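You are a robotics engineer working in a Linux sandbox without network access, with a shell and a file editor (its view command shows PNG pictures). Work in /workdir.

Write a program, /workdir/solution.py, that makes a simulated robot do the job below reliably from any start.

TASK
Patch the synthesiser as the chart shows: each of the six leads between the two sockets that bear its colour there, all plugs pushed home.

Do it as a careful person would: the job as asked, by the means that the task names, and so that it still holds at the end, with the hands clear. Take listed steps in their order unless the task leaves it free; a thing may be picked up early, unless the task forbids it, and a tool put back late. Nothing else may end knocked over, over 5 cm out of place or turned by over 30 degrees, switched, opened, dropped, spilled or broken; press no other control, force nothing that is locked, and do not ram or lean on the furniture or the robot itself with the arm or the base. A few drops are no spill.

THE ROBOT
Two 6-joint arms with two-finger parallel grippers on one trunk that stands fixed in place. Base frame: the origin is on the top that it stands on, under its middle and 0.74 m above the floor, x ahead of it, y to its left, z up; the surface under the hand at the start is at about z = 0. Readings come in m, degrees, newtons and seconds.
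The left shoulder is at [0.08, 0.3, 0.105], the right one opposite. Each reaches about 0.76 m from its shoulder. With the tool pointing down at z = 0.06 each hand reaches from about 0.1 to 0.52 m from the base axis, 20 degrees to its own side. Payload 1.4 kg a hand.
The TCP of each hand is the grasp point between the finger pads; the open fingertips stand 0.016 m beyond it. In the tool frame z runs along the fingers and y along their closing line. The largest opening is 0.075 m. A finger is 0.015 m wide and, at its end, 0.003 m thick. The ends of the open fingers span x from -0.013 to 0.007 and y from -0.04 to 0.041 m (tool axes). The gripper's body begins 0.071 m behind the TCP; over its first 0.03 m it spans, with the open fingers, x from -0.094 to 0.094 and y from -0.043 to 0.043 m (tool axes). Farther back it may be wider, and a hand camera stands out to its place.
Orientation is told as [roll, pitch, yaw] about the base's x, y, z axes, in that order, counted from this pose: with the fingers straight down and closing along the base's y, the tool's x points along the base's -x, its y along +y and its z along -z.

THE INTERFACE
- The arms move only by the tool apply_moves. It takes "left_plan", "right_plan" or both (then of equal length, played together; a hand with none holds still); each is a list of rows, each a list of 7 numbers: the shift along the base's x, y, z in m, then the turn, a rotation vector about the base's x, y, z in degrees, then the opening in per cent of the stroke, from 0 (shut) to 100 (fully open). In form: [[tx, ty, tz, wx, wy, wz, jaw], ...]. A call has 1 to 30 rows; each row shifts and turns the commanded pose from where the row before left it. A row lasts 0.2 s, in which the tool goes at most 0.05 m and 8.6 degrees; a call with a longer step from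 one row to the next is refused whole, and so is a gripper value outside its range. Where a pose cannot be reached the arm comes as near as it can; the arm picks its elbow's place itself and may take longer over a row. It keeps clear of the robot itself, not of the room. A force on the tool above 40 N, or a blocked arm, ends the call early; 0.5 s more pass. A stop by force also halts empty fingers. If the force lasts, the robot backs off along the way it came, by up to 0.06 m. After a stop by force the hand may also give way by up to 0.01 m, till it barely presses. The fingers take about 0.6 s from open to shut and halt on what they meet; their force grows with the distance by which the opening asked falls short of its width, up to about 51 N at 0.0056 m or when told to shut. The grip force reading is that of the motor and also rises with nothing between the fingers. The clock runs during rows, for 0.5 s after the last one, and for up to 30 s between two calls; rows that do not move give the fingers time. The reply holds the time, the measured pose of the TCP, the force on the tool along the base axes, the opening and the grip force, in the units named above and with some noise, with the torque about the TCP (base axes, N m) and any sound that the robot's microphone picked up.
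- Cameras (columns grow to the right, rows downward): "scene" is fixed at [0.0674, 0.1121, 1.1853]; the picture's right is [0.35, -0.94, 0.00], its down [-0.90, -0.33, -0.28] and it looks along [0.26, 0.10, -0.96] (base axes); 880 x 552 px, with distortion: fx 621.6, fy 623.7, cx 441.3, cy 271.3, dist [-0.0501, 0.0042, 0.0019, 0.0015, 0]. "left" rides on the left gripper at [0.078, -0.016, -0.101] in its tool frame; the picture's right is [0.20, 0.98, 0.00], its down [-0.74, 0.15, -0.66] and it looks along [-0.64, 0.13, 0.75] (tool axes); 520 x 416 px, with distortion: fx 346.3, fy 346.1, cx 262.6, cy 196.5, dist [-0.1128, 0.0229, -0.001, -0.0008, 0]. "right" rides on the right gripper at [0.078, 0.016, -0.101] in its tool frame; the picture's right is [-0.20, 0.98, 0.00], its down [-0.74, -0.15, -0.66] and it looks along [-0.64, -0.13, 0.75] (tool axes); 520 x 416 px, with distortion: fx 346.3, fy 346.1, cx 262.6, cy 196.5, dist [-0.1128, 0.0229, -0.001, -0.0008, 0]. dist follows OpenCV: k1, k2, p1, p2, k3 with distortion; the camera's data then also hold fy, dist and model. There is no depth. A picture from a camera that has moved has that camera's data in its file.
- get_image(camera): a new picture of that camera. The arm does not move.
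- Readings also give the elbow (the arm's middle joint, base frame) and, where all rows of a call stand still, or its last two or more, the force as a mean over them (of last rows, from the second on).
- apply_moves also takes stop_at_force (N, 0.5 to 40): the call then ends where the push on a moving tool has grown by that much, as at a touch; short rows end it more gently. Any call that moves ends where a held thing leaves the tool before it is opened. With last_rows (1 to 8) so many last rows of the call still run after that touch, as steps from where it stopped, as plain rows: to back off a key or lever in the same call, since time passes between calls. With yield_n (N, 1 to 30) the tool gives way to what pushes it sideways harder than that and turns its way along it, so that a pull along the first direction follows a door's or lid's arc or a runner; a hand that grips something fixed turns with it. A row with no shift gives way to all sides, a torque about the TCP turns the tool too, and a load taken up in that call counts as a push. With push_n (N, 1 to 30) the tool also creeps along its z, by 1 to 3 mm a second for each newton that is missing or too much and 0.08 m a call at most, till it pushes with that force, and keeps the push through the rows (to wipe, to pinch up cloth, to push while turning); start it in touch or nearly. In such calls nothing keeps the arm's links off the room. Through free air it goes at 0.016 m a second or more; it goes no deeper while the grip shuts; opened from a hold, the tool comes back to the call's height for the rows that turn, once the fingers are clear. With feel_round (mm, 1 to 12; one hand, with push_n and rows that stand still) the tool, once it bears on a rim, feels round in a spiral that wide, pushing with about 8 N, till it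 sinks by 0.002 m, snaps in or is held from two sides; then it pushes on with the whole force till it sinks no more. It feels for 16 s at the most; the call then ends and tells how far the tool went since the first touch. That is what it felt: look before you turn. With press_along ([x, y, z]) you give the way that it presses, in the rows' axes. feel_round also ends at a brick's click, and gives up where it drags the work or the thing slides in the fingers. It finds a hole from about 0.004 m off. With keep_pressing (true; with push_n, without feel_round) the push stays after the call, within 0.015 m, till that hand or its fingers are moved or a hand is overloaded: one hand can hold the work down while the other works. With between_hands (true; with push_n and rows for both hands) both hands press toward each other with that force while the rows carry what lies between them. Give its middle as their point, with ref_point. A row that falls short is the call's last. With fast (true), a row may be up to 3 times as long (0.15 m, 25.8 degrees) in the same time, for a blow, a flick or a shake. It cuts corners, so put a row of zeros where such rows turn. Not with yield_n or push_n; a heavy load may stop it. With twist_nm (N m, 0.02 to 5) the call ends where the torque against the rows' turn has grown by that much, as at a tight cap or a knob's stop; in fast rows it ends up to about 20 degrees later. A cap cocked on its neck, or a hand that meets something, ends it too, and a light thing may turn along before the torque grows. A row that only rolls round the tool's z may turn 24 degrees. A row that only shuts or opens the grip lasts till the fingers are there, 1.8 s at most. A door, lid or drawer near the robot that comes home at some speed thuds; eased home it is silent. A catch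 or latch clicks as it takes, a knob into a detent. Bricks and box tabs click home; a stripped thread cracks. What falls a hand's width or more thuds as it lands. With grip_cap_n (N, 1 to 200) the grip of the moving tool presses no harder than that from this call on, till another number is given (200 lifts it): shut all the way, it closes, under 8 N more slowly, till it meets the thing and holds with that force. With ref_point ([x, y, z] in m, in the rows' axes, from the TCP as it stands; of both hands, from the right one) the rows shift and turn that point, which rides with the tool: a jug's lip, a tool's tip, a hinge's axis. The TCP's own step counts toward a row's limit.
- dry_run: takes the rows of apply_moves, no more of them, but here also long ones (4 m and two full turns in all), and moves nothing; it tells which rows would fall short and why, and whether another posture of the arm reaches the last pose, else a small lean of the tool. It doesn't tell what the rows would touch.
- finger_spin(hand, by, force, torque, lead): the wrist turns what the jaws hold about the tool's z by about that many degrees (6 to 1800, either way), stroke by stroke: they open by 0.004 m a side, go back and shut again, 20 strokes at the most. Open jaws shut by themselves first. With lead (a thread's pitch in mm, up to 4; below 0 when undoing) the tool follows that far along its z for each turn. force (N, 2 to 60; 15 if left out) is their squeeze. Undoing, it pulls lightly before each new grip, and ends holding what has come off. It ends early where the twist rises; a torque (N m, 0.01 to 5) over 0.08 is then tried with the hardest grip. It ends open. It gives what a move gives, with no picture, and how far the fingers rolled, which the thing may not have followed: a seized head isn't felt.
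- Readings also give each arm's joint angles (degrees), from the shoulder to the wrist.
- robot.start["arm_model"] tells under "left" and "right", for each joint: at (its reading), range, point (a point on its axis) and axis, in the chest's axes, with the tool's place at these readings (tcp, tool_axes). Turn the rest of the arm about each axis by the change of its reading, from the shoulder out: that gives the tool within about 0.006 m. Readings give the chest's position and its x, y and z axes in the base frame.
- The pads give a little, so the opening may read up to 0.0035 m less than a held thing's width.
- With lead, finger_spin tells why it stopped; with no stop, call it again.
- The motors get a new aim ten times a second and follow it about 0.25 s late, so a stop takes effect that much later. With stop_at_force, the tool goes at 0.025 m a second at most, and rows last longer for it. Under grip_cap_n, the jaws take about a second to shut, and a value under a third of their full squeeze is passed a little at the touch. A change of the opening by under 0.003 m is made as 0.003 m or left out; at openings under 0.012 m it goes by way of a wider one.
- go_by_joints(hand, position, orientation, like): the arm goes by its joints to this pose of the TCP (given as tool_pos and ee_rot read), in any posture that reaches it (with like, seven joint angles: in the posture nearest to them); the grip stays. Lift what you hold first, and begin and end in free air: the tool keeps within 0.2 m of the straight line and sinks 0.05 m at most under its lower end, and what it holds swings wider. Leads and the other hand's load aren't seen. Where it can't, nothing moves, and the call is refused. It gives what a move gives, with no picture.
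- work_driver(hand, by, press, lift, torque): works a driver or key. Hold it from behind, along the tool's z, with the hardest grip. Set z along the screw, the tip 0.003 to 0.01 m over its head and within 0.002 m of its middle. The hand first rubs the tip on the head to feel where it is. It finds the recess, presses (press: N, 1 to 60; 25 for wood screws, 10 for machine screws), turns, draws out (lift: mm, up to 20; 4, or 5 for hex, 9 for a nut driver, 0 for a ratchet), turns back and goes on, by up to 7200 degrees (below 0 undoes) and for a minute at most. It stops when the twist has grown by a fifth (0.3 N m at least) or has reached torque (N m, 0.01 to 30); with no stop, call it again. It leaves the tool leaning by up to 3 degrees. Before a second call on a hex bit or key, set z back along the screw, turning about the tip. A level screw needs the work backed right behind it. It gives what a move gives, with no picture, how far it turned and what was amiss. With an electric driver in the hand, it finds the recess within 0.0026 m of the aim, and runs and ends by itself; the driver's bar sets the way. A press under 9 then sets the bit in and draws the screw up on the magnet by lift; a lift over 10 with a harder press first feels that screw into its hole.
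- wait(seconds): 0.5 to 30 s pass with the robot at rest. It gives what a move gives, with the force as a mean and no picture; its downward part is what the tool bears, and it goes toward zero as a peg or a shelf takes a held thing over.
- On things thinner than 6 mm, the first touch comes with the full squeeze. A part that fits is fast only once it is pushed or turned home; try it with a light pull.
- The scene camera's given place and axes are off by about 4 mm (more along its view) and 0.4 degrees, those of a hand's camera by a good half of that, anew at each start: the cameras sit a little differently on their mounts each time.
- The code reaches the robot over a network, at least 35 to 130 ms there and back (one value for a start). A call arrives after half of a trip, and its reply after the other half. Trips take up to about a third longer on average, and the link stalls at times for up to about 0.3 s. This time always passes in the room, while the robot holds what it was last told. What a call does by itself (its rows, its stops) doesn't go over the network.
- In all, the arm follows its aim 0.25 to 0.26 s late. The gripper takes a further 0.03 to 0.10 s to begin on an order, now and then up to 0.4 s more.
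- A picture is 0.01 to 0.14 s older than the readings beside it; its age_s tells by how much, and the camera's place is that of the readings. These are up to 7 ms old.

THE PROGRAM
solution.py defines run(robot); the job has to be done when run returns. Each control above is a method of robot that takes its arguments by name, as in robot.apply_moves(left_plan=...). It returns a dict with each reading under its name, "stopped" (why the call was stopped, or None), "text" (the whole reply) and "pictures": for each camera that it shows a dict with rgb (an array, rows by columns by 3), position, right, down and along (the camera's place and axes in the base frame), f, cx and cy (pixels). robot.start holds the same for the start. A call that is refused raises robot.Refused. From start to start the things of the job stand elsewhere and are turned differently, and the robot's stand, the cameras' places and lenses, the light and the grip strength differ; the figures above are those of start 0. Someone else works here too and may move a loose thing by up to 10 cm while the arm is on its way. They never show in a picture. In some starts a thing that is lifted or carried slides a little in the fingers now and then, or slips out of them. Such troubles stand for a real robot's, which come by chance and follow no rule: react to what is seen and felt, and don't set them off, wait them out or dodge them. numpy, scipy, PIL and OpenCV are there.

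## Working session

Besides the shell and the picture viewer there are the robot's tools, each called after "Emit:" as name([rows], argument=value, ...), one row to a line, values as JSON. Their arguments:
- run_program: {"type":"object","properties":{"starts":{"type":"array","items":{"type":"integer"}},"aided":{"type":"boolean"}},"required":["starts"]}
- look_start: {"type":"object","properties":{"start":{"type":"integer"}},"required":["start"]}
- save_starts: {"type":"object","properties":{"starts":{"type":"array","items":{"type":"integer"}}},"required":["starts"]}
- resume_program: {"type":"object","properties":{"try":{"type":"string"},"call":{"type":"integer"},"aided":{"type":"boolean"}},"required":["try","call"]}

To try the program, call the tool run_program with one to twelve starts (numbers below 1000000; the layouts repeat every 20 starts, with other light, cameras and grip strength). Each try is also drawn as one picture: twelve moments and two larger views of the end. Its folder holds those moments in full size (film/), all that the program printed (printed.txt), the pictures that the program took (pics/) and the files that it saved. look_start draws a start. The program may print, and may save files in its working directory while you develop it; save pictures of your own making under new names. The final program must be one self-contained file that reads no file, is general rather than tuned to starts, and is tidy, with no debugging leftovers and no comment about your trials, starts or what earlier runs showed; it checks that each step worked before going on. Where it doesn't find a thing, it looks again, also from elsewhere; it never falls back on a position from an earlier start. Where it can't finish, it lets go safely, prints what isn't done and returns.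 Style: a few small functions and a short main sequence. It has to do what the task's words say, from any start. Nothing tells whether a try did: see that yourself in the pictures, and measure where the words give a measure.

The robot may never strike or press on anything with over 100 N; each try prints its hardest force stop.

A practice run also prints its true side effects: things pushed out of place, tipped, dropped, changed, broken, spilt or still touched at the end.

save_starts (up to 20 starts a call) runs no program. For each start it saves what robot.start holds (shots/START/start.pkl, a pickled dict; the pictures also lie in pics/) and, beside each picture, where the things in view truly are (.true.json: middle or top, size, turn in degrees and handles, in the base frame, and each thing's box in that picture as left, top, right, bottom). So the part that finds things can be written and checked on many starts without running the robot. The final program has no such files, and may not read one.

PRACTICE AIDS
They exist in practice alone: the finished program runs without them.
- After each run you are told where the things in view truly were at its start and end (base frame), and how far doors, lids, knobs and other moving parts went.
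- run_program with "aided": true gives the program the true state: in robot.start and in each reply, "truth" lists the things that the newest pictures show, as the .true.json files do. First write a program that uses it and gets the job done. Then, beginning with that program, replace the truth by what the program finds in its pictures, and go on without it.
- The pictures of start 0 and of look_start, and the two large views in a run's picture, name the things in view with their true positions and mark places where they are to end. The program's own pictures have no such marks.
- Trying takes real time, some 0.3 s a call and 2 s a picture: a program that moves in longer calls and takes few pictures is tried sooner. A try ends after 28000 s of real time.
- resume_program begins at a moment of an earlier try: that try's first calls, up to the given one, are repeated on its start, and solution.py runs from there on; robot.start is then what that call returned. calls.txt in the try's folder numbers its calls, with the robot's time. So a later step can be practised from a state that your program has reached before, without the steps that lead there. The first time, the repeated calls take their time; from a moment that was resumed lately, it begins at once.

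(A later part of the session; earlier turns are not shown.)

```bash
cd /workdir && wc -l *.py && cat build.sh
```

```text
    91 base.py
    20 cal1.py
    42 cal2.py
    35 cal3.py
    17 cal4.py
    16 col1.py
    96 dev.py
    39 e10.py
    20 e2.py
    31 e3.py
    20 e4.py
    24 e5.py
    24 e6.py
    19 e7.py
    20 e8.py
    13 e9.py
    10 kin.py
     6 lim.py
    22 off.py
    11 only.py
   231 p1_arm.py
   521 p2_see.py
   131 p3_plan.py
   271 p4_job.py
    36 pan.py
     7 sh.py
  1268 solution.py
    15 t1.py
    14 t10.py
    18 t11.py
    14 t12.py
    23 t2.py
    17 t3.py
    17 t4.py
     7 t5.py
    22 t6.py
    13 t7.py
    37 t8.py
     4 t9.py
    36 tools.py
    16 v.py
    42 vis0.py
    14 x1.py
    19 x2.py
    18 x3.py
  3387 total
#!/bin/bash
cd /workdir; cat p1_arm.py p2_see.py "$@" > solution.py; python3 -c "import solution"
```

```bash
cd /workdir && cat p1_arm.py
```

```text
"""Patch the synthesiser as its chart shows.

The hand cameras find the socket grid, which also serves to calibrate both arms, and read the
chart. The left hand takes each plug, stands it upright in its fingers against a wall of the
synthesiser and pushes it home. The right hand fetches plugs that lie out of the left one's reach.
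Lengths are in metres and angles in degrees; a pose is a position and a rotation matrix.
"""
import itertools

import cv2
import numpy as np
from scipy.optimize import least_squares

X, Y, Z = np.eye(3)

# The arm. Its joints: base, shoulder, elbow, wrist pitch, wrist swing, wrist roll.
UPPER_ARM, FOREARM, WRIST = 0.264, np.array([0.245, 0, 0.06]), 0.074
PADS = 0.012 * Z                                  # the point that holds a plug, seen from the TCP
HAND = np.array([0.044, 0, 0.1663]) + PADS
TOOL_AHEAD = np.array([[0, 0, 1.0], [0, 1, 0], [-1, 0, 0]])
TOOL_DOWN = np.diag([-1.0, 1, -1])
LOWEST = np.array([-130, -60, -70, -88, -88, -118.0])
HIGHEST = np.array([130, 110, 51, 88, 88, 118.0])
STROKE = 0.075
# Outlines in tool axes, from the pads: a finger as (x, thickness, z), then body and camera.
FINGER = np.array([[[-0.004, 0.003, 0.004], [0.007, 0.003, 0.004]],
                   [[-0.026, 0.009, -0.026], [0.010, 0.009, -0.026]],
                   [[-0.045, 0.024, -0.060], [0.013, 0.024, -0.060]],
                   [[-0.045, 0.026, -0.085], [0.016, 0.026, -0.085]]])
BODY = np.array([[x, y, z] for x in (-0.094, -0.045, 0.02) for y in (-0.043, 0, 0.043)
                 for z in (-0.068, -0.12)]
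                + [[x, y, z] for x, z in ((0.09, -0.105), (0.1, -0.14)) for y in (-0.04, 0, 0.04)])


class Trouble(Exception):
    """A step did not work out."""


def unit(v):
    return np.asarray(v, float) / np.linalg.norm(v)


def distance(a, b):
    return float(np.linalg.norm(np.subtract(a, b)))


def turn(vector):
    """The rotation matrix of a rotation vector."""
    return cv2.Rodrigues(np.radians(np.asarray(vector, float)))[0]


def turn_vector(R):
    return np.degrees(cv2.Rodrigues(R)[0].ravel())


def frame(z, x):
    """Axes with z as given and x as near to the given one as can be."""
    z = unit(z)
    x = unit(x - z * np.dot(x, z))
    return np.column_stack([x, np.cross(z, x), z])


def heading(degrees, dip=0.0):
    a, d = np.radians(degrees), np.radians(dip)
    return np.array([np.cos(a) * np.cos(d), np.sin(a) * np.cos(d), -np.sin(d)])


def bearing(v):
    return np.degrees(np.arctan2(v[1], v[0]))


def forward(foot, q):
    """The pose of the pads at these joint angles."""
    base = turn(q[0] * Z)
    upper, fore, wrist = (base @ turn(a * Y) for a in np.cumsum(q[1:4]))
    R = wrist @ turn(q[4] * Z) @ turn(q[5] * X) @ TOOL_AHEAD
    links = 0.02 * base[:, 0] + UPPER_ARM * upper[:, 2] + fore @ FOREARM + WRIST * wrist[:, 0]
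    return foot + links + R @ HAND, R


def inverse(foot, p, R):
    """The joint angles for a pose of the pads, or None beyond the arm's length."""
    w = p - R @ HAND - foot
    M = turn(-bearing(w) * Z) @ R @ TOOL_AHEAD.T
    pitch = np.arctan2(-M[2, 0], M[0, 0])
    pitch += 2 * np.pi * (pitch < -2)
    u, v = np.hypot(*w[:2]) - 0.02 - WRIST * np.cos(pitch), w[2] + WRIST * np.sin(pitch)
    d, a, b = np.hypot(u, v), UPPER_ARM, np.linalg.norm(FOREARM)
    if not 0.06 < d < a + b:
        return None
    shoulder = np.arctan2(u, v) - np.arccos((a * a + d * d - b * b) / (2 * a * d))
    elbow = np.arccos((d * d - a * a - b * b) / (2 * a * b)) - np.arctan2(FOREARM[0], FOREARM[2])
    return np.r_[bearing(w), np.degrees([shoulder, elbow, pitch - shoulder - elbow,
                                         np.arcsin(M[1, 0]), np.arctan2(-M[1, 2], M[1, 1])])]


def finger_points(width):
    """Corner points of both fingers at this opening: finger, station, corner, xyz."""
    inner = FINGER * [1, 0, 1]
    one = np.concatenate([inner, FINGER], axis=1) + Y * width / 2
    return np.array([one, one * [1, -1, 1]])


class Arm:
    """One arm with its camera. Poses are true ones: the readings put right by `errors`."""

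    def __init__(self, robot, name):
        self.robot, self.name = robot, name
        start = robot.start
        base_joint = start["arm_model"][name]["point"][0]
        self.foot = np.add(start["chest position"], np.multiply(base_joint, [1, 1, 0]))
        self.errors = np.zeros(12)       # of the joints' zeros, the camera's turn and its place
        self.white = np.ones(3)          # the colour of the panel in this camera
        self.opening = STROKE
        self.note(start)
        self.aim = p, R = self.read
        camera = start["pictures"][name]
        self.mount = R.T @ (camera["position"] - p), R.T @ camera_axes(camera)

    def note(self, reply):
        roll, pitch, yaw = reply[self.name + "_ee_rot"]
        R = turn(yaw * Z) @ turn(pitch * Y) @ turn(roll * X) @ TOOL_DOWN
        self.read = reply[self.name + "_tool_pos"] + R @ PADS, R
        self.width = reply[self.name + "_grip_width"]

    def true_pose(self, read=None, errors=None):
        errors = self.errors if errors is None else errors
        return forward(self.foot, inverse(self.foot, *(read or self.read)) + errors[:6])

    def camera_pose(self, p, R, errors=None):
        errors = self.errors if errors is None else errors
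        return p + R @ (self.mount[0] + errors[9:]), R @ turn(errors[6:9]) @ self.mount[1]

    def joints(self, p, R):
        q = inverse(self.foot, p, R)
        return None if q is None else q - self.errors[:6]

    def slack(self, p, R):
        """How far the nearest joint is from its limit at this pose."""
        q = self.joints(p, R)
        return -90.0 if q is None else min((q - LOWEST).min(), (HIGHEST - q).min())

    def outward(self, p):
        return unit((p - self.foot) * [1, 1, 0])

    def leaning(self, p, R):
        """The pose leant outward or inward as little as it takes to be in reach."""
        for lean in sorted(range(-40, 80, 2), key=abs):
            leant = turn(lean * np.cross(self.outward(p), Z)) @ R
            if self.slack(p, leant) > 2:
                return p, leant
        raise Trouble(f"the {self.name} hand cannot reach {np.round(p, 3)}")

    def follow(self, poses, step=0.04, **options):
        """Go through these poses, in rows of at most `step`; gives the replies' text."""
        rows = []
        for pose in poses:
            if self.slack(*pose) < 0:
                raise Trouble(f"the {self.name} hand cannot reach {np.round(pose[0], 3)}")
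        for pose in poses:
            (p0, R0), (p1, R1) = self.aim, forward(self.foot, self.joints(*pose))
            shift, twist = p1 - R1 @ PADS - p0 + R0 @ PADS, turn_vector(R1 @ R0.T)
            count = 1 + int(max(np.linalg.norm(shift) / step, np.linalg.norm(twist) / 8))
            rows += [np.r_[shift, twist] / count] * count
            self.aim = p1, R1
        return "".join(self.send(rows[i:i + 30], **options) for i in range(0, len(rows), 30))

    def send(self, rows, **options):
        plan = [[*map(float, row), 100 * self.opening / STROKE] for row in rows]
        reply = self.robot.apply_moves(**{self.name + "_plan": plan}, **options)
        self.note(reply)
        if reply["stopped"] or "out of reach" in reply["text"]:
            self.aim = self.read
            raise Trouble(f"the {self.name} arm stopped short: {reply['stopped']}")
        return reply["text"]

    def grip(self, opening, squeeze=200):
        self.opening = opening
        self.send([np.zeros(6)], grip_cap_n=squeeze)

    def shift(self, by, step=0.02):
        """Move the aim by this much, whatever the hand touches."""
        p, R = self.true_pose(self.aim)
        return self.follow([(p + by, R)], step)

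    def go(self, p, R, step=0.02):
        """Go straight to a nearby pose, making up for the arm's sag."""
        self.aim = self.read
        self.follow([(p, R)], step)

    def way(self, p, R, height):
        """Poses that lead up to `height`, across and down to the given pose."""
        p0, R0 = self.true_pose()
        q0, q1 = inverse(self.foot, p0, R0), inverse(self.foot, *self.leaning(p, R))
        top0, top1 = (np.r_[a[:2], max(a[2], height)] for a in (p0, p))
        radii = [distance(a[:2], self.foot[:2]) for a in (p0, p)]
        bearings = [bearing(a - self.foot) for a in (p0, p)]
        poses = [(p0 + (top0 - p0) * k, R0) for k in (0.25, 0.5, 1) if height > p0[2]]
        count = 1 + int(max(distance(top0, top1) / 0.035, np.abs(q1 - q0).max() / 7))
        for k in np.linspace(0, 1, count + 1)[1:]:
            radius, angle, z = (np.interp(k, (0, 1), pair) for pair in (radii, bearings, (top0[2], top1[2])))
            poses.append((np.r_[(self.foot + radius * heading(angle))[:2], z],
                          forward(self.foot, q0 + (q1 - q0) * k)[1]))
        poses += [(top1 + (p - top1) * k, R) for k in (0.5, 0.75, 1) if height > p[2]]
        return [self.leaning(*pose) for pose in poses]

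    def travel(self, p, R, height=0.16):
        self.aim = self.read
        self.follow(self.way(p, R, height))

    def view_pose(self, eye, target, camera_side=None):
        """The pose that puts the camera near `eye` with `target` in sight beyond the fingers."""
        sight = unit([0, -0.22, 1])

        def misfit(q):
            place, axes = self.camera_pose(*forward(self.foot, q + self.errors[:6]))
            return np.r_[(place - eye) * 4, (axes @ sight - unit(target - place)) * 5,
                         (q[5] - (camera_side or 0)) * (0.02 if camera_side else 0.002)]

        guess = [np.clip(bearing(eye - self.foot), -90, 90), 0, 0, 50, 0, camera_side or 0]
        q = least_squares(misfit, guess, bounds=(LOWEST + 7, HIGHEST - 7), max_nfev=30).x
        return forward(self.foot, q + self.errors[:6])

    def look(self):
        return View(self, self.robot.get_image(camera=self.name)["pictures"][self.name])


def camera_axes(camera):
    left, _, right = np.linalg.svd(np.column_stack([camera["right"], camera["down"], camera["along"]]))
    return left @ right
```

```bash
cd /workdir && cat p2_see.py
```

```text
# The synthesiser, in its own axes: from the middle of the socket grid, x away from the robot.
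COLUMNS, ROWS, COLUMN_PITCH, ROW_PITCH = 6, 3, 0.046, 0.036
SOCKETS = list(itertools.product(range(COLUMNS), range(ROWS)))
PANEL_Z, BOARD_Z = 0.061, 0.009
CASE = np.array([[-0.066, -0.15], [0.105, 0.15]])
BOARD = np.array([[-0.16, -0.375], [0.14, 0.375]])
KNOB_X, KNOB_TOP = 0.083, 0.014
MAP_CORNER, MAP_SIZE, MAP_PIXEL = np.array([-0.064, -0.136, 0]), (264, 544), 0.0005
# The chart behind it shows the panel a little enlarged.
CHART_FOOT, CHART_UP, CHART_MIDDLE, CHART_SCALE = np.array([0.19, 0, -PANEL_Z]), heading(0, -60), 0.148, 1.25
WOOD_HUE = 50
# A plug, from the middle of its body: rings of (place along it, half of a flat, corner radius).
PIN_TIP, BODY_HALF, PLUG_HALF = 0.026, 0.012, 0.006
PLUG_PARTS = [[(end * place, 0.0035, radius) for end in (1, -1)
               for place, radius in ((0.012, 0.0005), (0.0112, 0.0018), (0.0098, 0.0025))],
              [(-0.012, 0, 0.0042), (-0.024, 0, 0.0026)],
              [(-0.024, 0, 0.0018), (-0.030, 0, 0.0018)]]


def blur(image, sigma):
    return cv2.GaussianBlur(image, (0, 0), sigma)


def ramp(x):
    return np.clip(0.5 + 0.5 * x, 0, 1)


def peaks(score, least, spacing):
    """Rows and columns of the local maxima."""
    return np.argwhere((score > least) & (score == cv2.dilate(score, np.ones((spacing, spacing)))))


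def refined(score, row, column):
    """The place (column, row) of a maximum to a fraction of a pixel."""
    lines = score[row, column - 1:column + 2], score[row - 1:row + 2, column]
    return [at + (a - c) / (2 * (a - 2 * b + c) - 1e-9) for at, (a, b, c) in zip((column, row), lines)]


def crisp(rgb):
    """The picture with its grain smoothed and its blurred edges made steps again."""
    smooth, window = blur(rgb, 0.8), np.ones((5, 5))
    low, high = cv2.erode(smooth, window), cv2.dilate(smooth, window)
    share = ((smooth - low).sum(2) / ((high - low).sum(2) + 1e-3))[..., None]
    edge = (high - low).min(2, keepdims=True) > 20
    return np.where(edge, np.where(share < 0.5, low, high), smooth)


def tint(rgb):
    """Hue and saturation of white-balanced colours as complex numbers; shade leaves them alike."""
    r, g, b = np.moveaxis(rgb, -1, 0)
    return (r - g + 1j * (r + g - 2 * b) / 3 ** 0.5) / (r + g + b + 3)


def hue_gap(a, b):
    return np.abs(np.angle(a * np.conj(b), deg=True))


class View:
    """An undistorted picture of a hand camera and where it was taken from."""

    def __init__(self, arm, camera):
        self.arm = arm
        self.K = np.array([[camera["f"], 0, camera["cx"]], [0, camera["fy"], camera["cy"]], [0, 0, 1]])
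        self.size = camera["rgb"].shape[1::-1]
        maps = cv2.initUndistortRectifyMap(self.K, np.array(camera["dist"]), None, self.K, self.size, cv2.CV_32FC1)
        self.rgb = cv2.remap(camera["rgb"], *maps, cv2.INTER_CUBIC).astype(np.float32)
        R = camera_axes(camera) @ arm.mount[1].T
        self.read = camera["position"] - R @ arm.mount[0], R
        self.place, self.axes = arm.camera_pose(*arm.true_pose(self.read))
        self.open = self.beside_fingers(arm.width)
        self.masks, self.tints = {}, None

    def tool(self):
        offset, axes = self.arm.camera_pose(np.zeros(3), np.eye(3))
        R = self.axes @ axes.T
        return self.place - R @ offset, R

    def pixels(self, points):
        seen = (points - self.place) @ self.axes @ self.K.T
        return seen[..., :2] / np.maximum(seen[..., 2:], 1e-3)

    def at_height(self, pixel, z):
        ray = self.axes @ np.linalg.solve(self.K, np.r_[pixel, 1])
        return self.place + ray * (z - self.place[2]) / min(ray[2], -1e-3)

    def scale(self, point):
        """Pixels per metre at this point."""
        return self.K[0, 0] / max((point - self.place) @ self.axes[:, 2], 1e-3)

    def fill(self, mask, points, value):
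        outline = np.clip(self.pixels(points.reshape(-1, 3)), -5000, 5000).astype(np.int32)
        cv2.fillConvexPoly(mask, cv2.convexHull(outline), value)

    def beside_fingers(self, width):
        """1 where the gripper does not hide the room."""
        mask = np.ones(self.size[::-1], np.float32)
        p, R = self.tool()
        for finger in finger_points(width):
            for station in range(len(finger) - 1):
                self.fill(mask, p + finger[station:station + 2] @ R.T, 0)
        mask[int(0.79 * len(mask)):] = 0
        return cv2.erode(mask, np.ones((7, 7)))

    def shows(self, points):
        pixels = np.clip(self.pixels(points), 0, np.subtract(self.size, 1)).astype(int)
        inside = ((pixels > 8) & (pixels < np.subtract(self.size, 8))).all(-1)
        return inside & (self.open[pixels[..., 1], pixels[..., 0]] > 0)

    def flat(self, image, corner, across, down, size):
        """`image` as it lies on a plane; `across` and `down` are the steps of one pixel there."""
        H = self.K @ self.axes.T @ np.column_stack([across, down, corner - self.place])
        return cv2.warpPerspective(image, H, size, flags=cv2.INTER_LINEAR | cv2.WARP_INVERSE_MAP)

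    def colour(self, colour):
        """How surely each pixel has this lead's colour, from 0 to 1."""
        if self.tints is None:
            self.tints = tint(crisp(self.rgb) / self.arm.white.astype(np.float32))
        if colour not in self.masks:
            tints = self.tints
            woody = hue_gap(colour, np.exp(1j * np.radians(WOOD_HUE))) < 40
            least, hues = (0.7, 12) if woody else (0.5, 24)
            mask = ramp((abs(tints) / abs(colour) - least) / 0.15) * ramp((hues - hue_gap(tints, colour)) / 3)
            self.masks[colour] = blur((mask * (self.rgb.max(2) > 5)).astype(np.float32), 0.6)
        return self.masks[colour]


def socket_place(column, row):
    return np.array([((ROWS - 1) / 2 - row) * ROW_PITCH, ((COLUMNS - 1) / 2 - column) * COLUMN_PITCH, 0])


def socket_marks(view, around):
    """Points at panel height where the picture shows a dark hole in a ring."""
    radius = np.hypot(*np.mgrid[-15:16, -15:16]) * MAP_PIXEL
    pattern = -0.9 / (1 + np.exp((radius - 0.0026) / 0.0003)) - 0.45 * np.exp(-((radius - 0.0055) / 0.0006) ** 2)
    corner, size = around - [0.17, 0.3, 0], (680, 1200)
    grey = view.flat(view.rgb.mean(2), corner, X * MAP_PIXEL, Y * MAP_PIXEL, size)
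    score = cv2.matchTemplate(grey, pattern.astype(np.float32), cv2.TM_CCOEFF_NORMED)
    marks = [corner + np.r_[np.add(refined(score, row, column), 15), 0] * MAP_PIXEL
             for row, column in peaks(score[1:-1, 1:-1], 0.6, 15) + 1
             if grey[row:row + 31, column:column + 31].std() > 4]
    return np.array([mark for mark in marks if view.shows(mark)]).reshape(-1, 3)


def lattice(marks):
    """The largest set of marks that are neighbours as sockets are: {mark's index: (column, row)}."""
    best, pitch = {}, np.array([ROW_PITCH, COLUMN_PITCH])
    for seed in range(len(marks)):
        cells, queue = {seed: (0, 0)}, [seed]
        for i in queue:
            for across, down in ((1, 0), (-1, 0), (0, 1), (0, -1)):
                misses = np.linalg.norm((marks - marks[i])[:, :2] / pitch + [down, across], axis=1)
                j, cell = misses.argmin(), (cells[i][0] + across, cells[i][1] + down)
                if misses[j] < 0.3 and j not in cells and cell not in cells.values():
                    cells[j] = cell
                    queue.append(j)
        best = max(best, cells, key=len)
    return best


def sight_grid(view, origin, whole):
    """The camera's pose in the synthesiser's axes from the socket grid, or None."""
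    marks = socket_marks(view, origin)
    found = lattice(marks)
    if len(found) < 8:
        return None
    cells = np.array(list(found.values()))
    cells -= cells.min(0)
    spare = np.array([COLUMNS, ROWS]) - 1 - cells.max(0)
    if spare.min() < 0 or spare[1] > 1 or whole and spare.any():
        return None
    points, pixels = np.array([socket_place(*cell) for cell in cells]), view.pixels(marks[list(found)])
    guess = cv2.Rodrigues(view.axes.T)[0], (view.axes.T @ (origin - view.place)).reshape(3, 1)
    _, spin, offset = cv2.solvePnP(points, pixels, view.K, None, *guess, True)
    if np.std(cv2.projectPoints(points, spin, offset, view.K, None)[0][:, 0] - pixels) > 0.25:
        return None
    axes = cv2.Rodrigues(spin)[0].T
    place = -axes @ offset.ravel()

    def doubt(shift):
        """Sockets that would be in sight but were not found, and the way from the arm's own belief."""
        unfound = np.array([socket_place(*cell) - shift for cell in SOCKETS]) - place
        return (view.shows(unfound @ axes @ view.axes.T + view.place).sum()
                + (distance(origin + place + shift, view.place) / 0.02) ** 2)

    shifts = [socket_place(*cell) - socket_place(0, 0) for cell in np.ndindex(*spare + 1)]
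    return place + min(shifts, key=doubt), axes


class Synth:
    """Where the synthesiser stands, how its panel looks and which plugs are in it."""

    def __init__(self, origin):
        self.origin, self.axes = origin, np.eye(3)
        self.sightings = []              # (view, the camera's pose in the synthesiser's axes)
        self.colours = []
        self.plugged = {}                # socket: colour

    def point(self, local):
        return self.origin + local @ self.axes.T

    def local(self, points):
        return (points - self.origin) @ self.axes

    def socket(self, socket):
        return self.point(socket_place(*socket))

    def outside(self, points, box):
        """How far points lie outside a rectangle on the table; below zero inside it."""
        xy = self.local(points)[..., :2]
        return np.maximum(box[0] - xy, xy - box[1]).max(-1)

    def ground(self, points):
        """The height of what lies under these points."""
        return np.where(self.outside(points, CASE) < 0, PANEL_Z, BOARD_Z * (self.outside(points, BOARD) < 0))

    def calibrate(self, arms):
        """Fit the synthesiser's pose and the arms' errors to all sightings of the grid."""
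        usual = np.tile([2, 1, 1, 3, 1.5, 4, 0.2, 0.2, 0.2, 0.0015, 0.0015, 0.002], len(arms))
        usual, ahead = np.r_[1, 1, 0.3, 1, 30, usual], 0.135 * Z

        def adopt(x):
            x = x * usual
            self.origin, self.axes = np.r_[x[:2], PANEL_Z], turn(x[2:5])
            for arm, errors in zip(arms, x[5:].reshape(-1, 12)):
                arm.errors = errors

        def misfit(x):
            adopt(x)
            misses = [x]
            for view, (place, axes) in self.sightings:
                p, R = view.arm.camera_pose(*view.arm.true_pose(view.read))
                misses += [(self.point(place + axes @ ahead) - p - R @ ahead) / 0.0007,
                           turn_vector(self.axes @ axes @ R.T) / 0.2]
            return np.concatenate(misses)

        start = np.concatenate([self.origin[:2], turn_vector(self.axes)] + [arm.errors for arm in arms])
        adopt(least_squares(misfit, start / usual, loss="soft_l1", f_scale=3, max_nfev=8).x)
        for view, (place, axes) in self.sightings:
            view.place, view.axes = self.point(place), self.axes @ axes

    def on_panel(self, view, image):
        return view.flat(image, self.point(MAP_CORNER), *self.axes.T[:2] * MAP_PIXEL, MAP_SIZE)

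    def print_on_panel(self, view):
        """The panel's lettering from above, free of light and shade, and where it is in sight."""
        grey = self.on_panel(view, view.rgb.mean(2))
        paper = blur(cv2.dilate(grey, np.ones((15, 15))), 5)
        return grey / (paper + 1), cv2.erode(self.on_panel(view, view.open), np.ones((5, 5))) > 0.99

    def learn_panel(self, arms):
        """Make a map of the empty panel and take each camera's white from it."""
        prints = [self.print_on_panel(view) for view, _ in self.sightings]
        weights = [seen * view.scale(self.origin) ** 4 for (_, seen), (view, _) in zip(prints, self.sightings)]
        total = sum(weights) + 1
        self.map = ((sum(w * image for w, (image, _) in zip(weights, prints)) + 1) / total).astype(np.float32)
        for arm in arms:
            white = np.median(np.concatenate([self.on_panel(view, view.rgb)[seen] for (_, seen), (view, _)
                                              in zip(prints, self.sightings) if view.arm is arm]), axis=0)
            arm.white = white / white.mean()

    def locate(self, view):
        """Put the view's pose right by the lettering between the cables; False if too little shows."""
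        image, seen = self.print_on_panel(view)
        for colour in self.colours:
            seen &= self.on_panel(view, view.colour(colour)) < 0.3
        half, reach, points, matches = 14, 12, [], []
        for row, column in itertools.product(*(range(half, n - half, half) for n in image.shape)):
            patch = np.s_[row - half:row + half + 1, column - half:column + half + 1]
            top, left = max(row - half - reach, 0), max(column - half - reach, 0)
            if not seen[patch].all() or image[patch].std() < 0.07:
                continue
            region = self.map[top:row + half + reach + 1, left:column + half + reach + 1]
            score = cv2.matchTemplate(region, image[patch], cv2.TM_CCOEFF_NORMED)
            i, j = np.unravel_index(score.argmax(), score.shape)
            if score[i, j] > 0.75 and 0 < i < score.shape[0] - 1 and 0 < j < score.shape[1] - 1:
                points.append([*np.add(refined(score, i, j), [left + half, top + half]), 0])
                matches.append([column, row, 0])
        if len(points) < 8:
            return False
        points, matches = (self.point(MAP_CORNER + np.array(a) * MAP_PIXEL) for a in (points, matches))
        pixels, place, axes = view.pixels(matches), view.place, view.axes

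        def misfit(x):
            view.place, view.axes = place + x[:3] * 0.002, turn(x[3:] * 0.4) @ axes
            return np.r_[x, (view.pixels(points) - pixels).ravel() / 0.5]

        rough = least_squares(misfit, np.zeros(6), loss="soft_l1").x
        misses = misfit(least_squares(misfit, rough, loss="cauchy").x)[6:].reshape(-1, 2)
        if (np.linalg.norm(misses, axis=1) < 2).sum() >= max(8, len(points) / 2):
            return True
        view.place, view.axes = place, axes
        return False


def chart_tints(view, synth):
    """{socket: its tint on the chart}, for the sockets that this view shows clearly."""
    pixel, size = 0.001, (460, 300)
    across, down = -synth.axes[:, 1] * pixel, -synth.axes @ CHART_UP * pixel
    corner = synth.point(CHART_FOOT + CHART_UP * CHART_MIDDLE) - across * size[0] / 2 - down * size[1] / 2
    image = blur(view.flat(view.rgb, corner, across, down, size), 1.5) / view.arm.white
    seen = cv2.erode(view.flat(view.open, corner, across, down, size), np.ones((7, 7))) > 0.99
    tints, grey = tint(image), image.mean(2)
    strong, dark = blur(np.minimum(abs(tints), 0.3) * seen, 2), seen * (1 - grey / (blur(grey, 12) + 1))
    grid = np.array([socket_place(*socket) for socket in SOCKETS])
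    knobs = grid[::ROWS] * Y + KNOB_X * X

    def spots(points, scale, *shift):
        columns, rows = (np.divide(size, 2) + shift - points[:, 1::-1] * scale / pixel).astype(int).T
        return rows, columns

    layouts = itertools.product(CHART_SCALE * np.arange(0.94, 1.07, 0.02), range(-40, 41, 2), range(-30, 31, 2))
    best = max(layouts, key=lambda a: strong[spots(grid, *a)].sum() + dark[spots(knobs, *a)].sum())
    at = spots(grid, *best)
    if (dark[spots(knobs, *best)] > 0.2).sum() < 3 or (strong[at] > 0.15).sum() < 7:
        return {}
    return {socket: complex(value) for socket, value, clear in zip(SOCKETS, tints[at], seen[at]) if clear}


def pair_up(tints):
    """{colour: its two sockets}, or None unless the tints tell six leads."""
    marked, leads = {socket: value for socket, value in tints.items() if abs(value) > 0.15}, {}
    for value in marked.values():
        alike = [other for other in marked if hue_gap(marked[other], value) < 9]
        if len(alike) != 2:
            return None
        leads[(marked[alike[0]] + marked[alike[1]]) / 2] = alike
    return leads if len(leads) == 6 else None


def ring(place, half, radius):
    angles = np.radians(np.arange(15, 360, 30))
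    circle = np.column_stack([np.cos(angles), np.sin(angles)])
    return np.column_stack([np.sign(circle) * half + circle * radius, np.full(len(angles), place)])


PLUG_SHAPE = [np.concatenate([ring(*r) for r in part]) for part in PLUG_PARTS]


class Plug:
    """A plug's pose: the middle of its body, and axes with z toward the pin and y across a flat."""

    def __init__(self, middle, axis, flat=None):
        flat = np.cross(Z, axis) if flat is None else flat
        self.middle, self.axes = np.asarray(middle, float), frame(axis, np.cross(flat, axis))
        self.axis = self.axes[:, 2]
        self.tip = self.middle + PIN_TIP * self.axis

    def moved(self, shift, swing=0.0, dip=0.0):
        return Plug(self.middle + shift, heading(bearing(self.axis) + swing, dip - np.degrees(np.arcsin(self.axis[2]))))

    def carried(self, p, R):
        """This plug, given in tool axes, with the tool at this pose."""
        return Plug(p + R @ self.middle, R @ self.axis, R[:, 1])

    def angle(self):
        """The angle from the fingers to this plug, given in tool axes; above 0 toward the camera."""
        return np.degrees(np.arctan2(self.axis[0], self.axis[2]))

    def parts(self):
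        return [self.middle + part @ self.axes.T for part in PLUG_SHAPE]

    def depth(self, view, pixels):
        """How many pixels deep these pixels lie inside the plug's outline."""
        depths = []
        for part in self.parts():
            hull = cv2.convexHull(view.pixels(part).astype(np.float32))[:, 0]
            edges = np.roll(hull, -1, axis=0) - hull
            inward = edges[:, ::-1] * [-1, 1] / (np.linalg.norm(edges, axis=1, keepdims=True) + 1e-9)
            depths.append((inward @ pixels.T - (inward * hull).sum(1, keepdims=True)).min(0))
        return np.max(depths, axis=0)


class Patch:
    """The pixels of one view round a plug, to hold its outline against."""

    def __init__(self, view, colour, colours, middle, size=0.036, held=False):
        self.view, self.scale = view, view.scale(middle)
        centre, radius = view.pixels(middle), size * self.scale
        stride = 1 + int(radius / 60)
        low = np.clip(centre - radius, 0, view.size).astype(int)
        high = np.clip(centre + radius, 0, view.size).astype(int)
        rows, columns = np.mgrid[low[1]:high[1]:stride, low[0]:high[0]:stride].reshape(2, -1)
        mine = view.colour(colour)[rows, columns]
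        others = sum(view.colour(other)[rows, columns] for other in colours if other != colour)
        use = (mine > 0.5) | ((view.open[rows, columns] > 0) | held) & (others < 0.5)
        self.pixels, self.mine = np.column_stack([columns, rows])[use].astype(float), mine[use]
        self.full_area = 0.28 * (radius / stride) ** 2

    def misfit(self, plug, softness=1.5):
        return (ramp(plug.depth(self.view, self.pixels) / softness) - self.mine) / self.full_area ** 0.5

    def match(self, plug):
        """1 where the colour fills the outline and ends there, 0 or less where it doesn't."""
        depth = plug.depth(self.view, self.pixels)
        inside, border = depth > 0.5, (depth < -1) & (depth > -1 - 0.003 * self.scale)
        if inside.sum() < 0.3 * self.full_area or not border.any():
            return 0.0
        return self.mine[inside].mean() - self.mine[border].mean()


def fit_plug(patches, plug_at, count, beliefs=lambda plug: []):
    """The plug, out of those that `plug_at` gives for `count` numbers near 0, that fits best."""
    def misfit(x, softness):
        plug = plug_at(x)
        return np.concatenate([x * 0.005, beliefs(plug)] + [patch.misfit(plug, softness) for patch in patches])

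    x = np.zeros(count)
    for softness in (4, 1.5):
        x = least_squares(lambda y: misfit(y - 10, softness), x + 10, diff_step=0.01, max_nfev=10, ftol=1e-4).x - 10
    return plug_at(x)


def fit_loose_plug(views, colour, synth, guess):
    """A lying plug's pose from one or more views, and how well the worst of them bears it out."""
    patches = [Patch(view, colour, synth.colours, guess.middle) for view in views]

    def rests(plug):
        lowest = min(plug.tip[2] - 0.002, *(plug.parts()[0][:, 2]))
        return [(lowest - synth.ground(plug.middle)) * (3 if len(views) > 1 else 50),
                plug.axis[2] * (0.02 if len(views) > 1 else 0.2)]

    plug = fit_plug(patches, lambda x: guess.moved(x[:3] * 0.002, 5 * x[3], 5 * x[4]), 5, rests)
    return plug, min(patch.match(plug) for patch in patches)


def refit_close(view, colour, synth, guess):
    """A loose plug's pose put right in the directions that a close view can tell."""
    patch = Patch(view, colour, synth.colours, guess.middle)
    across = frame(guess.middle - view.place, view.axes[:, 0])[:, :2]
    starts = [guess.moved(across @ step * 0.004) for step in itertools.product(range(-2, 3), repeat=2)]
    start = min(starts, key=lambda plug: np.square(patch.misfit(plug, 4)).sum())
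    plug = fit_plug([patch], lambda x: start.moved(across @ x[:2] * 0.002, 5 * x[2]), 3)
    return plug, patch.match(plug)


def loose_plugs(view, colour, synth):
    """The plugs of this colour that lie in sight and are in no socket."""
    mask = (view.colour(colour) > 0.5).astype(np.uint8)
    thickness = blur(cv2.distanceTransform(mask, cv2.DIST_L2, cv2.DIST_MASK_PRECISE), 1.5)
    standing = [view.pixels(synth.socket(s) + Z * h) for s, c in synth.plugged.items() if c == colour
                for h in (0.005, 0.015, 0.025)]
    found = []
    for row, column in sorted(peaks(thickness, 1.2, 7), key=lambda at: -thickness[tuple(at)])[:25]:
        pixel = np.array([column, row], float)
        for level in (PANEL_Z, BOARD_Z, 0):
            middle = view.at_height(pixel, level + PLUG_HALF)
            if synth.ground(middle) >= level:
                break
        size = view.scale(middle) * PLUG_HALF
        behind = synth.local(middle) - CHART_FOOT
        if (not 0.45 < thickness[row, column] / size < 1.5 or distance(middle, view.place) > 0.65
                or behind[0] > 0 and abs(behind[1]) < 0.24
                or any(distance(pixel, spot) < 1.3 * size for spot in standing)
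                or any(distance(middle, plug.middle) < 0.012 for plug in found)):
            continue
        patch = Patch(view, colour, synth.colours, middle)
        guesses = sorted((Plug(middle, heading(angle)) for angle in range(0, 360, 20)),
                         key=lambda plug: np.square(patch.misfit(plug)).sum())
        if patch.match(guesses[0]) < 0.3:
            continue
        turned = next(guess for guess in guesses if guess.axis @ guesses[0].axis < -0.7)
        plug, match = min((fit_loose_plug([view], colour, synth, guess) for guess in (guesses[0], turned)),
                          key=lambda fit: np.square(patch.misfit(fit[0])).sum())
        if match > 0.6 and all(distance(plug.middle, other.middle) > 0.009 for other in found):
            found.append(plug)
    return found


def in_fingers(angle, middle=(0, 0, 0)):
    return Plug(middle, turn(Y * angle) @ Z, Y)


def held_plug(view, colour, synth, guess, on_panel=False):
    """The plug in the fingers, in tool axes, by its front edge. It shows its distance only `on_panel`."""
    p, R = view.tool()
    start = guess.carried(p, R)
    across = frame(start.middle - view.place, view.axes[:, 0])[:, :2]
    patch = Patch(view, colour, synth.colours, p - 0.014 * across[:, 1], 0.014, held=True)

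    def plug_at(x):
        shift = across @ x * 0.002
        if on_panel:
            tip, eye = synth.local(start.tip + shift)[2], synth.local(view.place)[2]
            shift += (start.tip + shift - view.place) * tip / (eye - tip)
        return Plug(start.middle + shift, start.axis, R[:, 1])

    first = min(np.outer(range(-5, 6), (0, 1)), key=lambda x: np.square(patch.misfit(plug_at(x), 4)).sum())
    plug = fit_plug([patch], lambda x: plug_at(first + x), 2)
    return Plug((plug.middle - p) @ R, guess.axis, Y), patch.match(plug)


def pin_angle(view, held):
    """The held plug's angle to the fingers, from how much of its pin shows beyond its body."""
    p, R = view.tool()
    plug = held.carried(p, R)
    along = unit(view.pixels(plug.tip) - view.pixels(plug.middle))
    scale = view.scale(plug.tip) * 0.001

    def showing(plug):
        front = (view.pixels(plug.parts()[0]) @ along).max()
        return front, view.pixels(plug.tip - 0.0017 * plug.axis) @ along + 1.7 * scale - front

    start = view.pixels(plug.middle + 0.018 * plug.axis)
    start += along * (showing(plug)[0] - start @ along)
    lengths, sides = np.arange(0, 20, 0.25) * scale, np.arange(-5, 5.1, 0.5) * scale
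    grid = (start + lengths[:, None, None] * along + sides[:, None] * along[::-1] * [-1, 1]).astype(np.float32)
    strip = cv2.remap(blur(view.rgb.mean(2), 0.7), grid, None, cv2.INTER_LINEAR)
    left, right = strip[:, 1:4].mean(1, keepdims=True), strip[:, -4:-1].mean(1, keepdims=True)
    contrast = np.abs(strip - (left + right) / 2)[:, 7:-7].mean(1) - np.abs(left - right)[:, 0] / 2
    clutter = np.abs(strip - np.median(strip, axis=1, keepdims=True))[:, 3:-3].mean(1)
    end = max(range(10, len(lengths) - 14), key=lambda i: contrast[i - 10:i].mean() - 2 * clutter[i + 3:i + 14].mean())
    strength = contrast[end - 10:end].mean()
    DBG.update(strip=strip,contrast=contrast,length=0,least=strength,cl=clutter[end + 3:end + 14].mean())
    if strength < 0.05 * strip.mean() + 2 * clutter[end + 3:end + 14].mean():
        return None
    length = lengths[end - 4 + np.argmax(contrast[end - 4:] < 0.35 * strength)]
    DBG.update(length=length/scale)
    angles = np.arange(-20, 51, 5)
    return np.interp(length, [showing(in_fingers(angle, held.middle).carried(p, R))[1] for angle in angles], angles)
DBG={}
```

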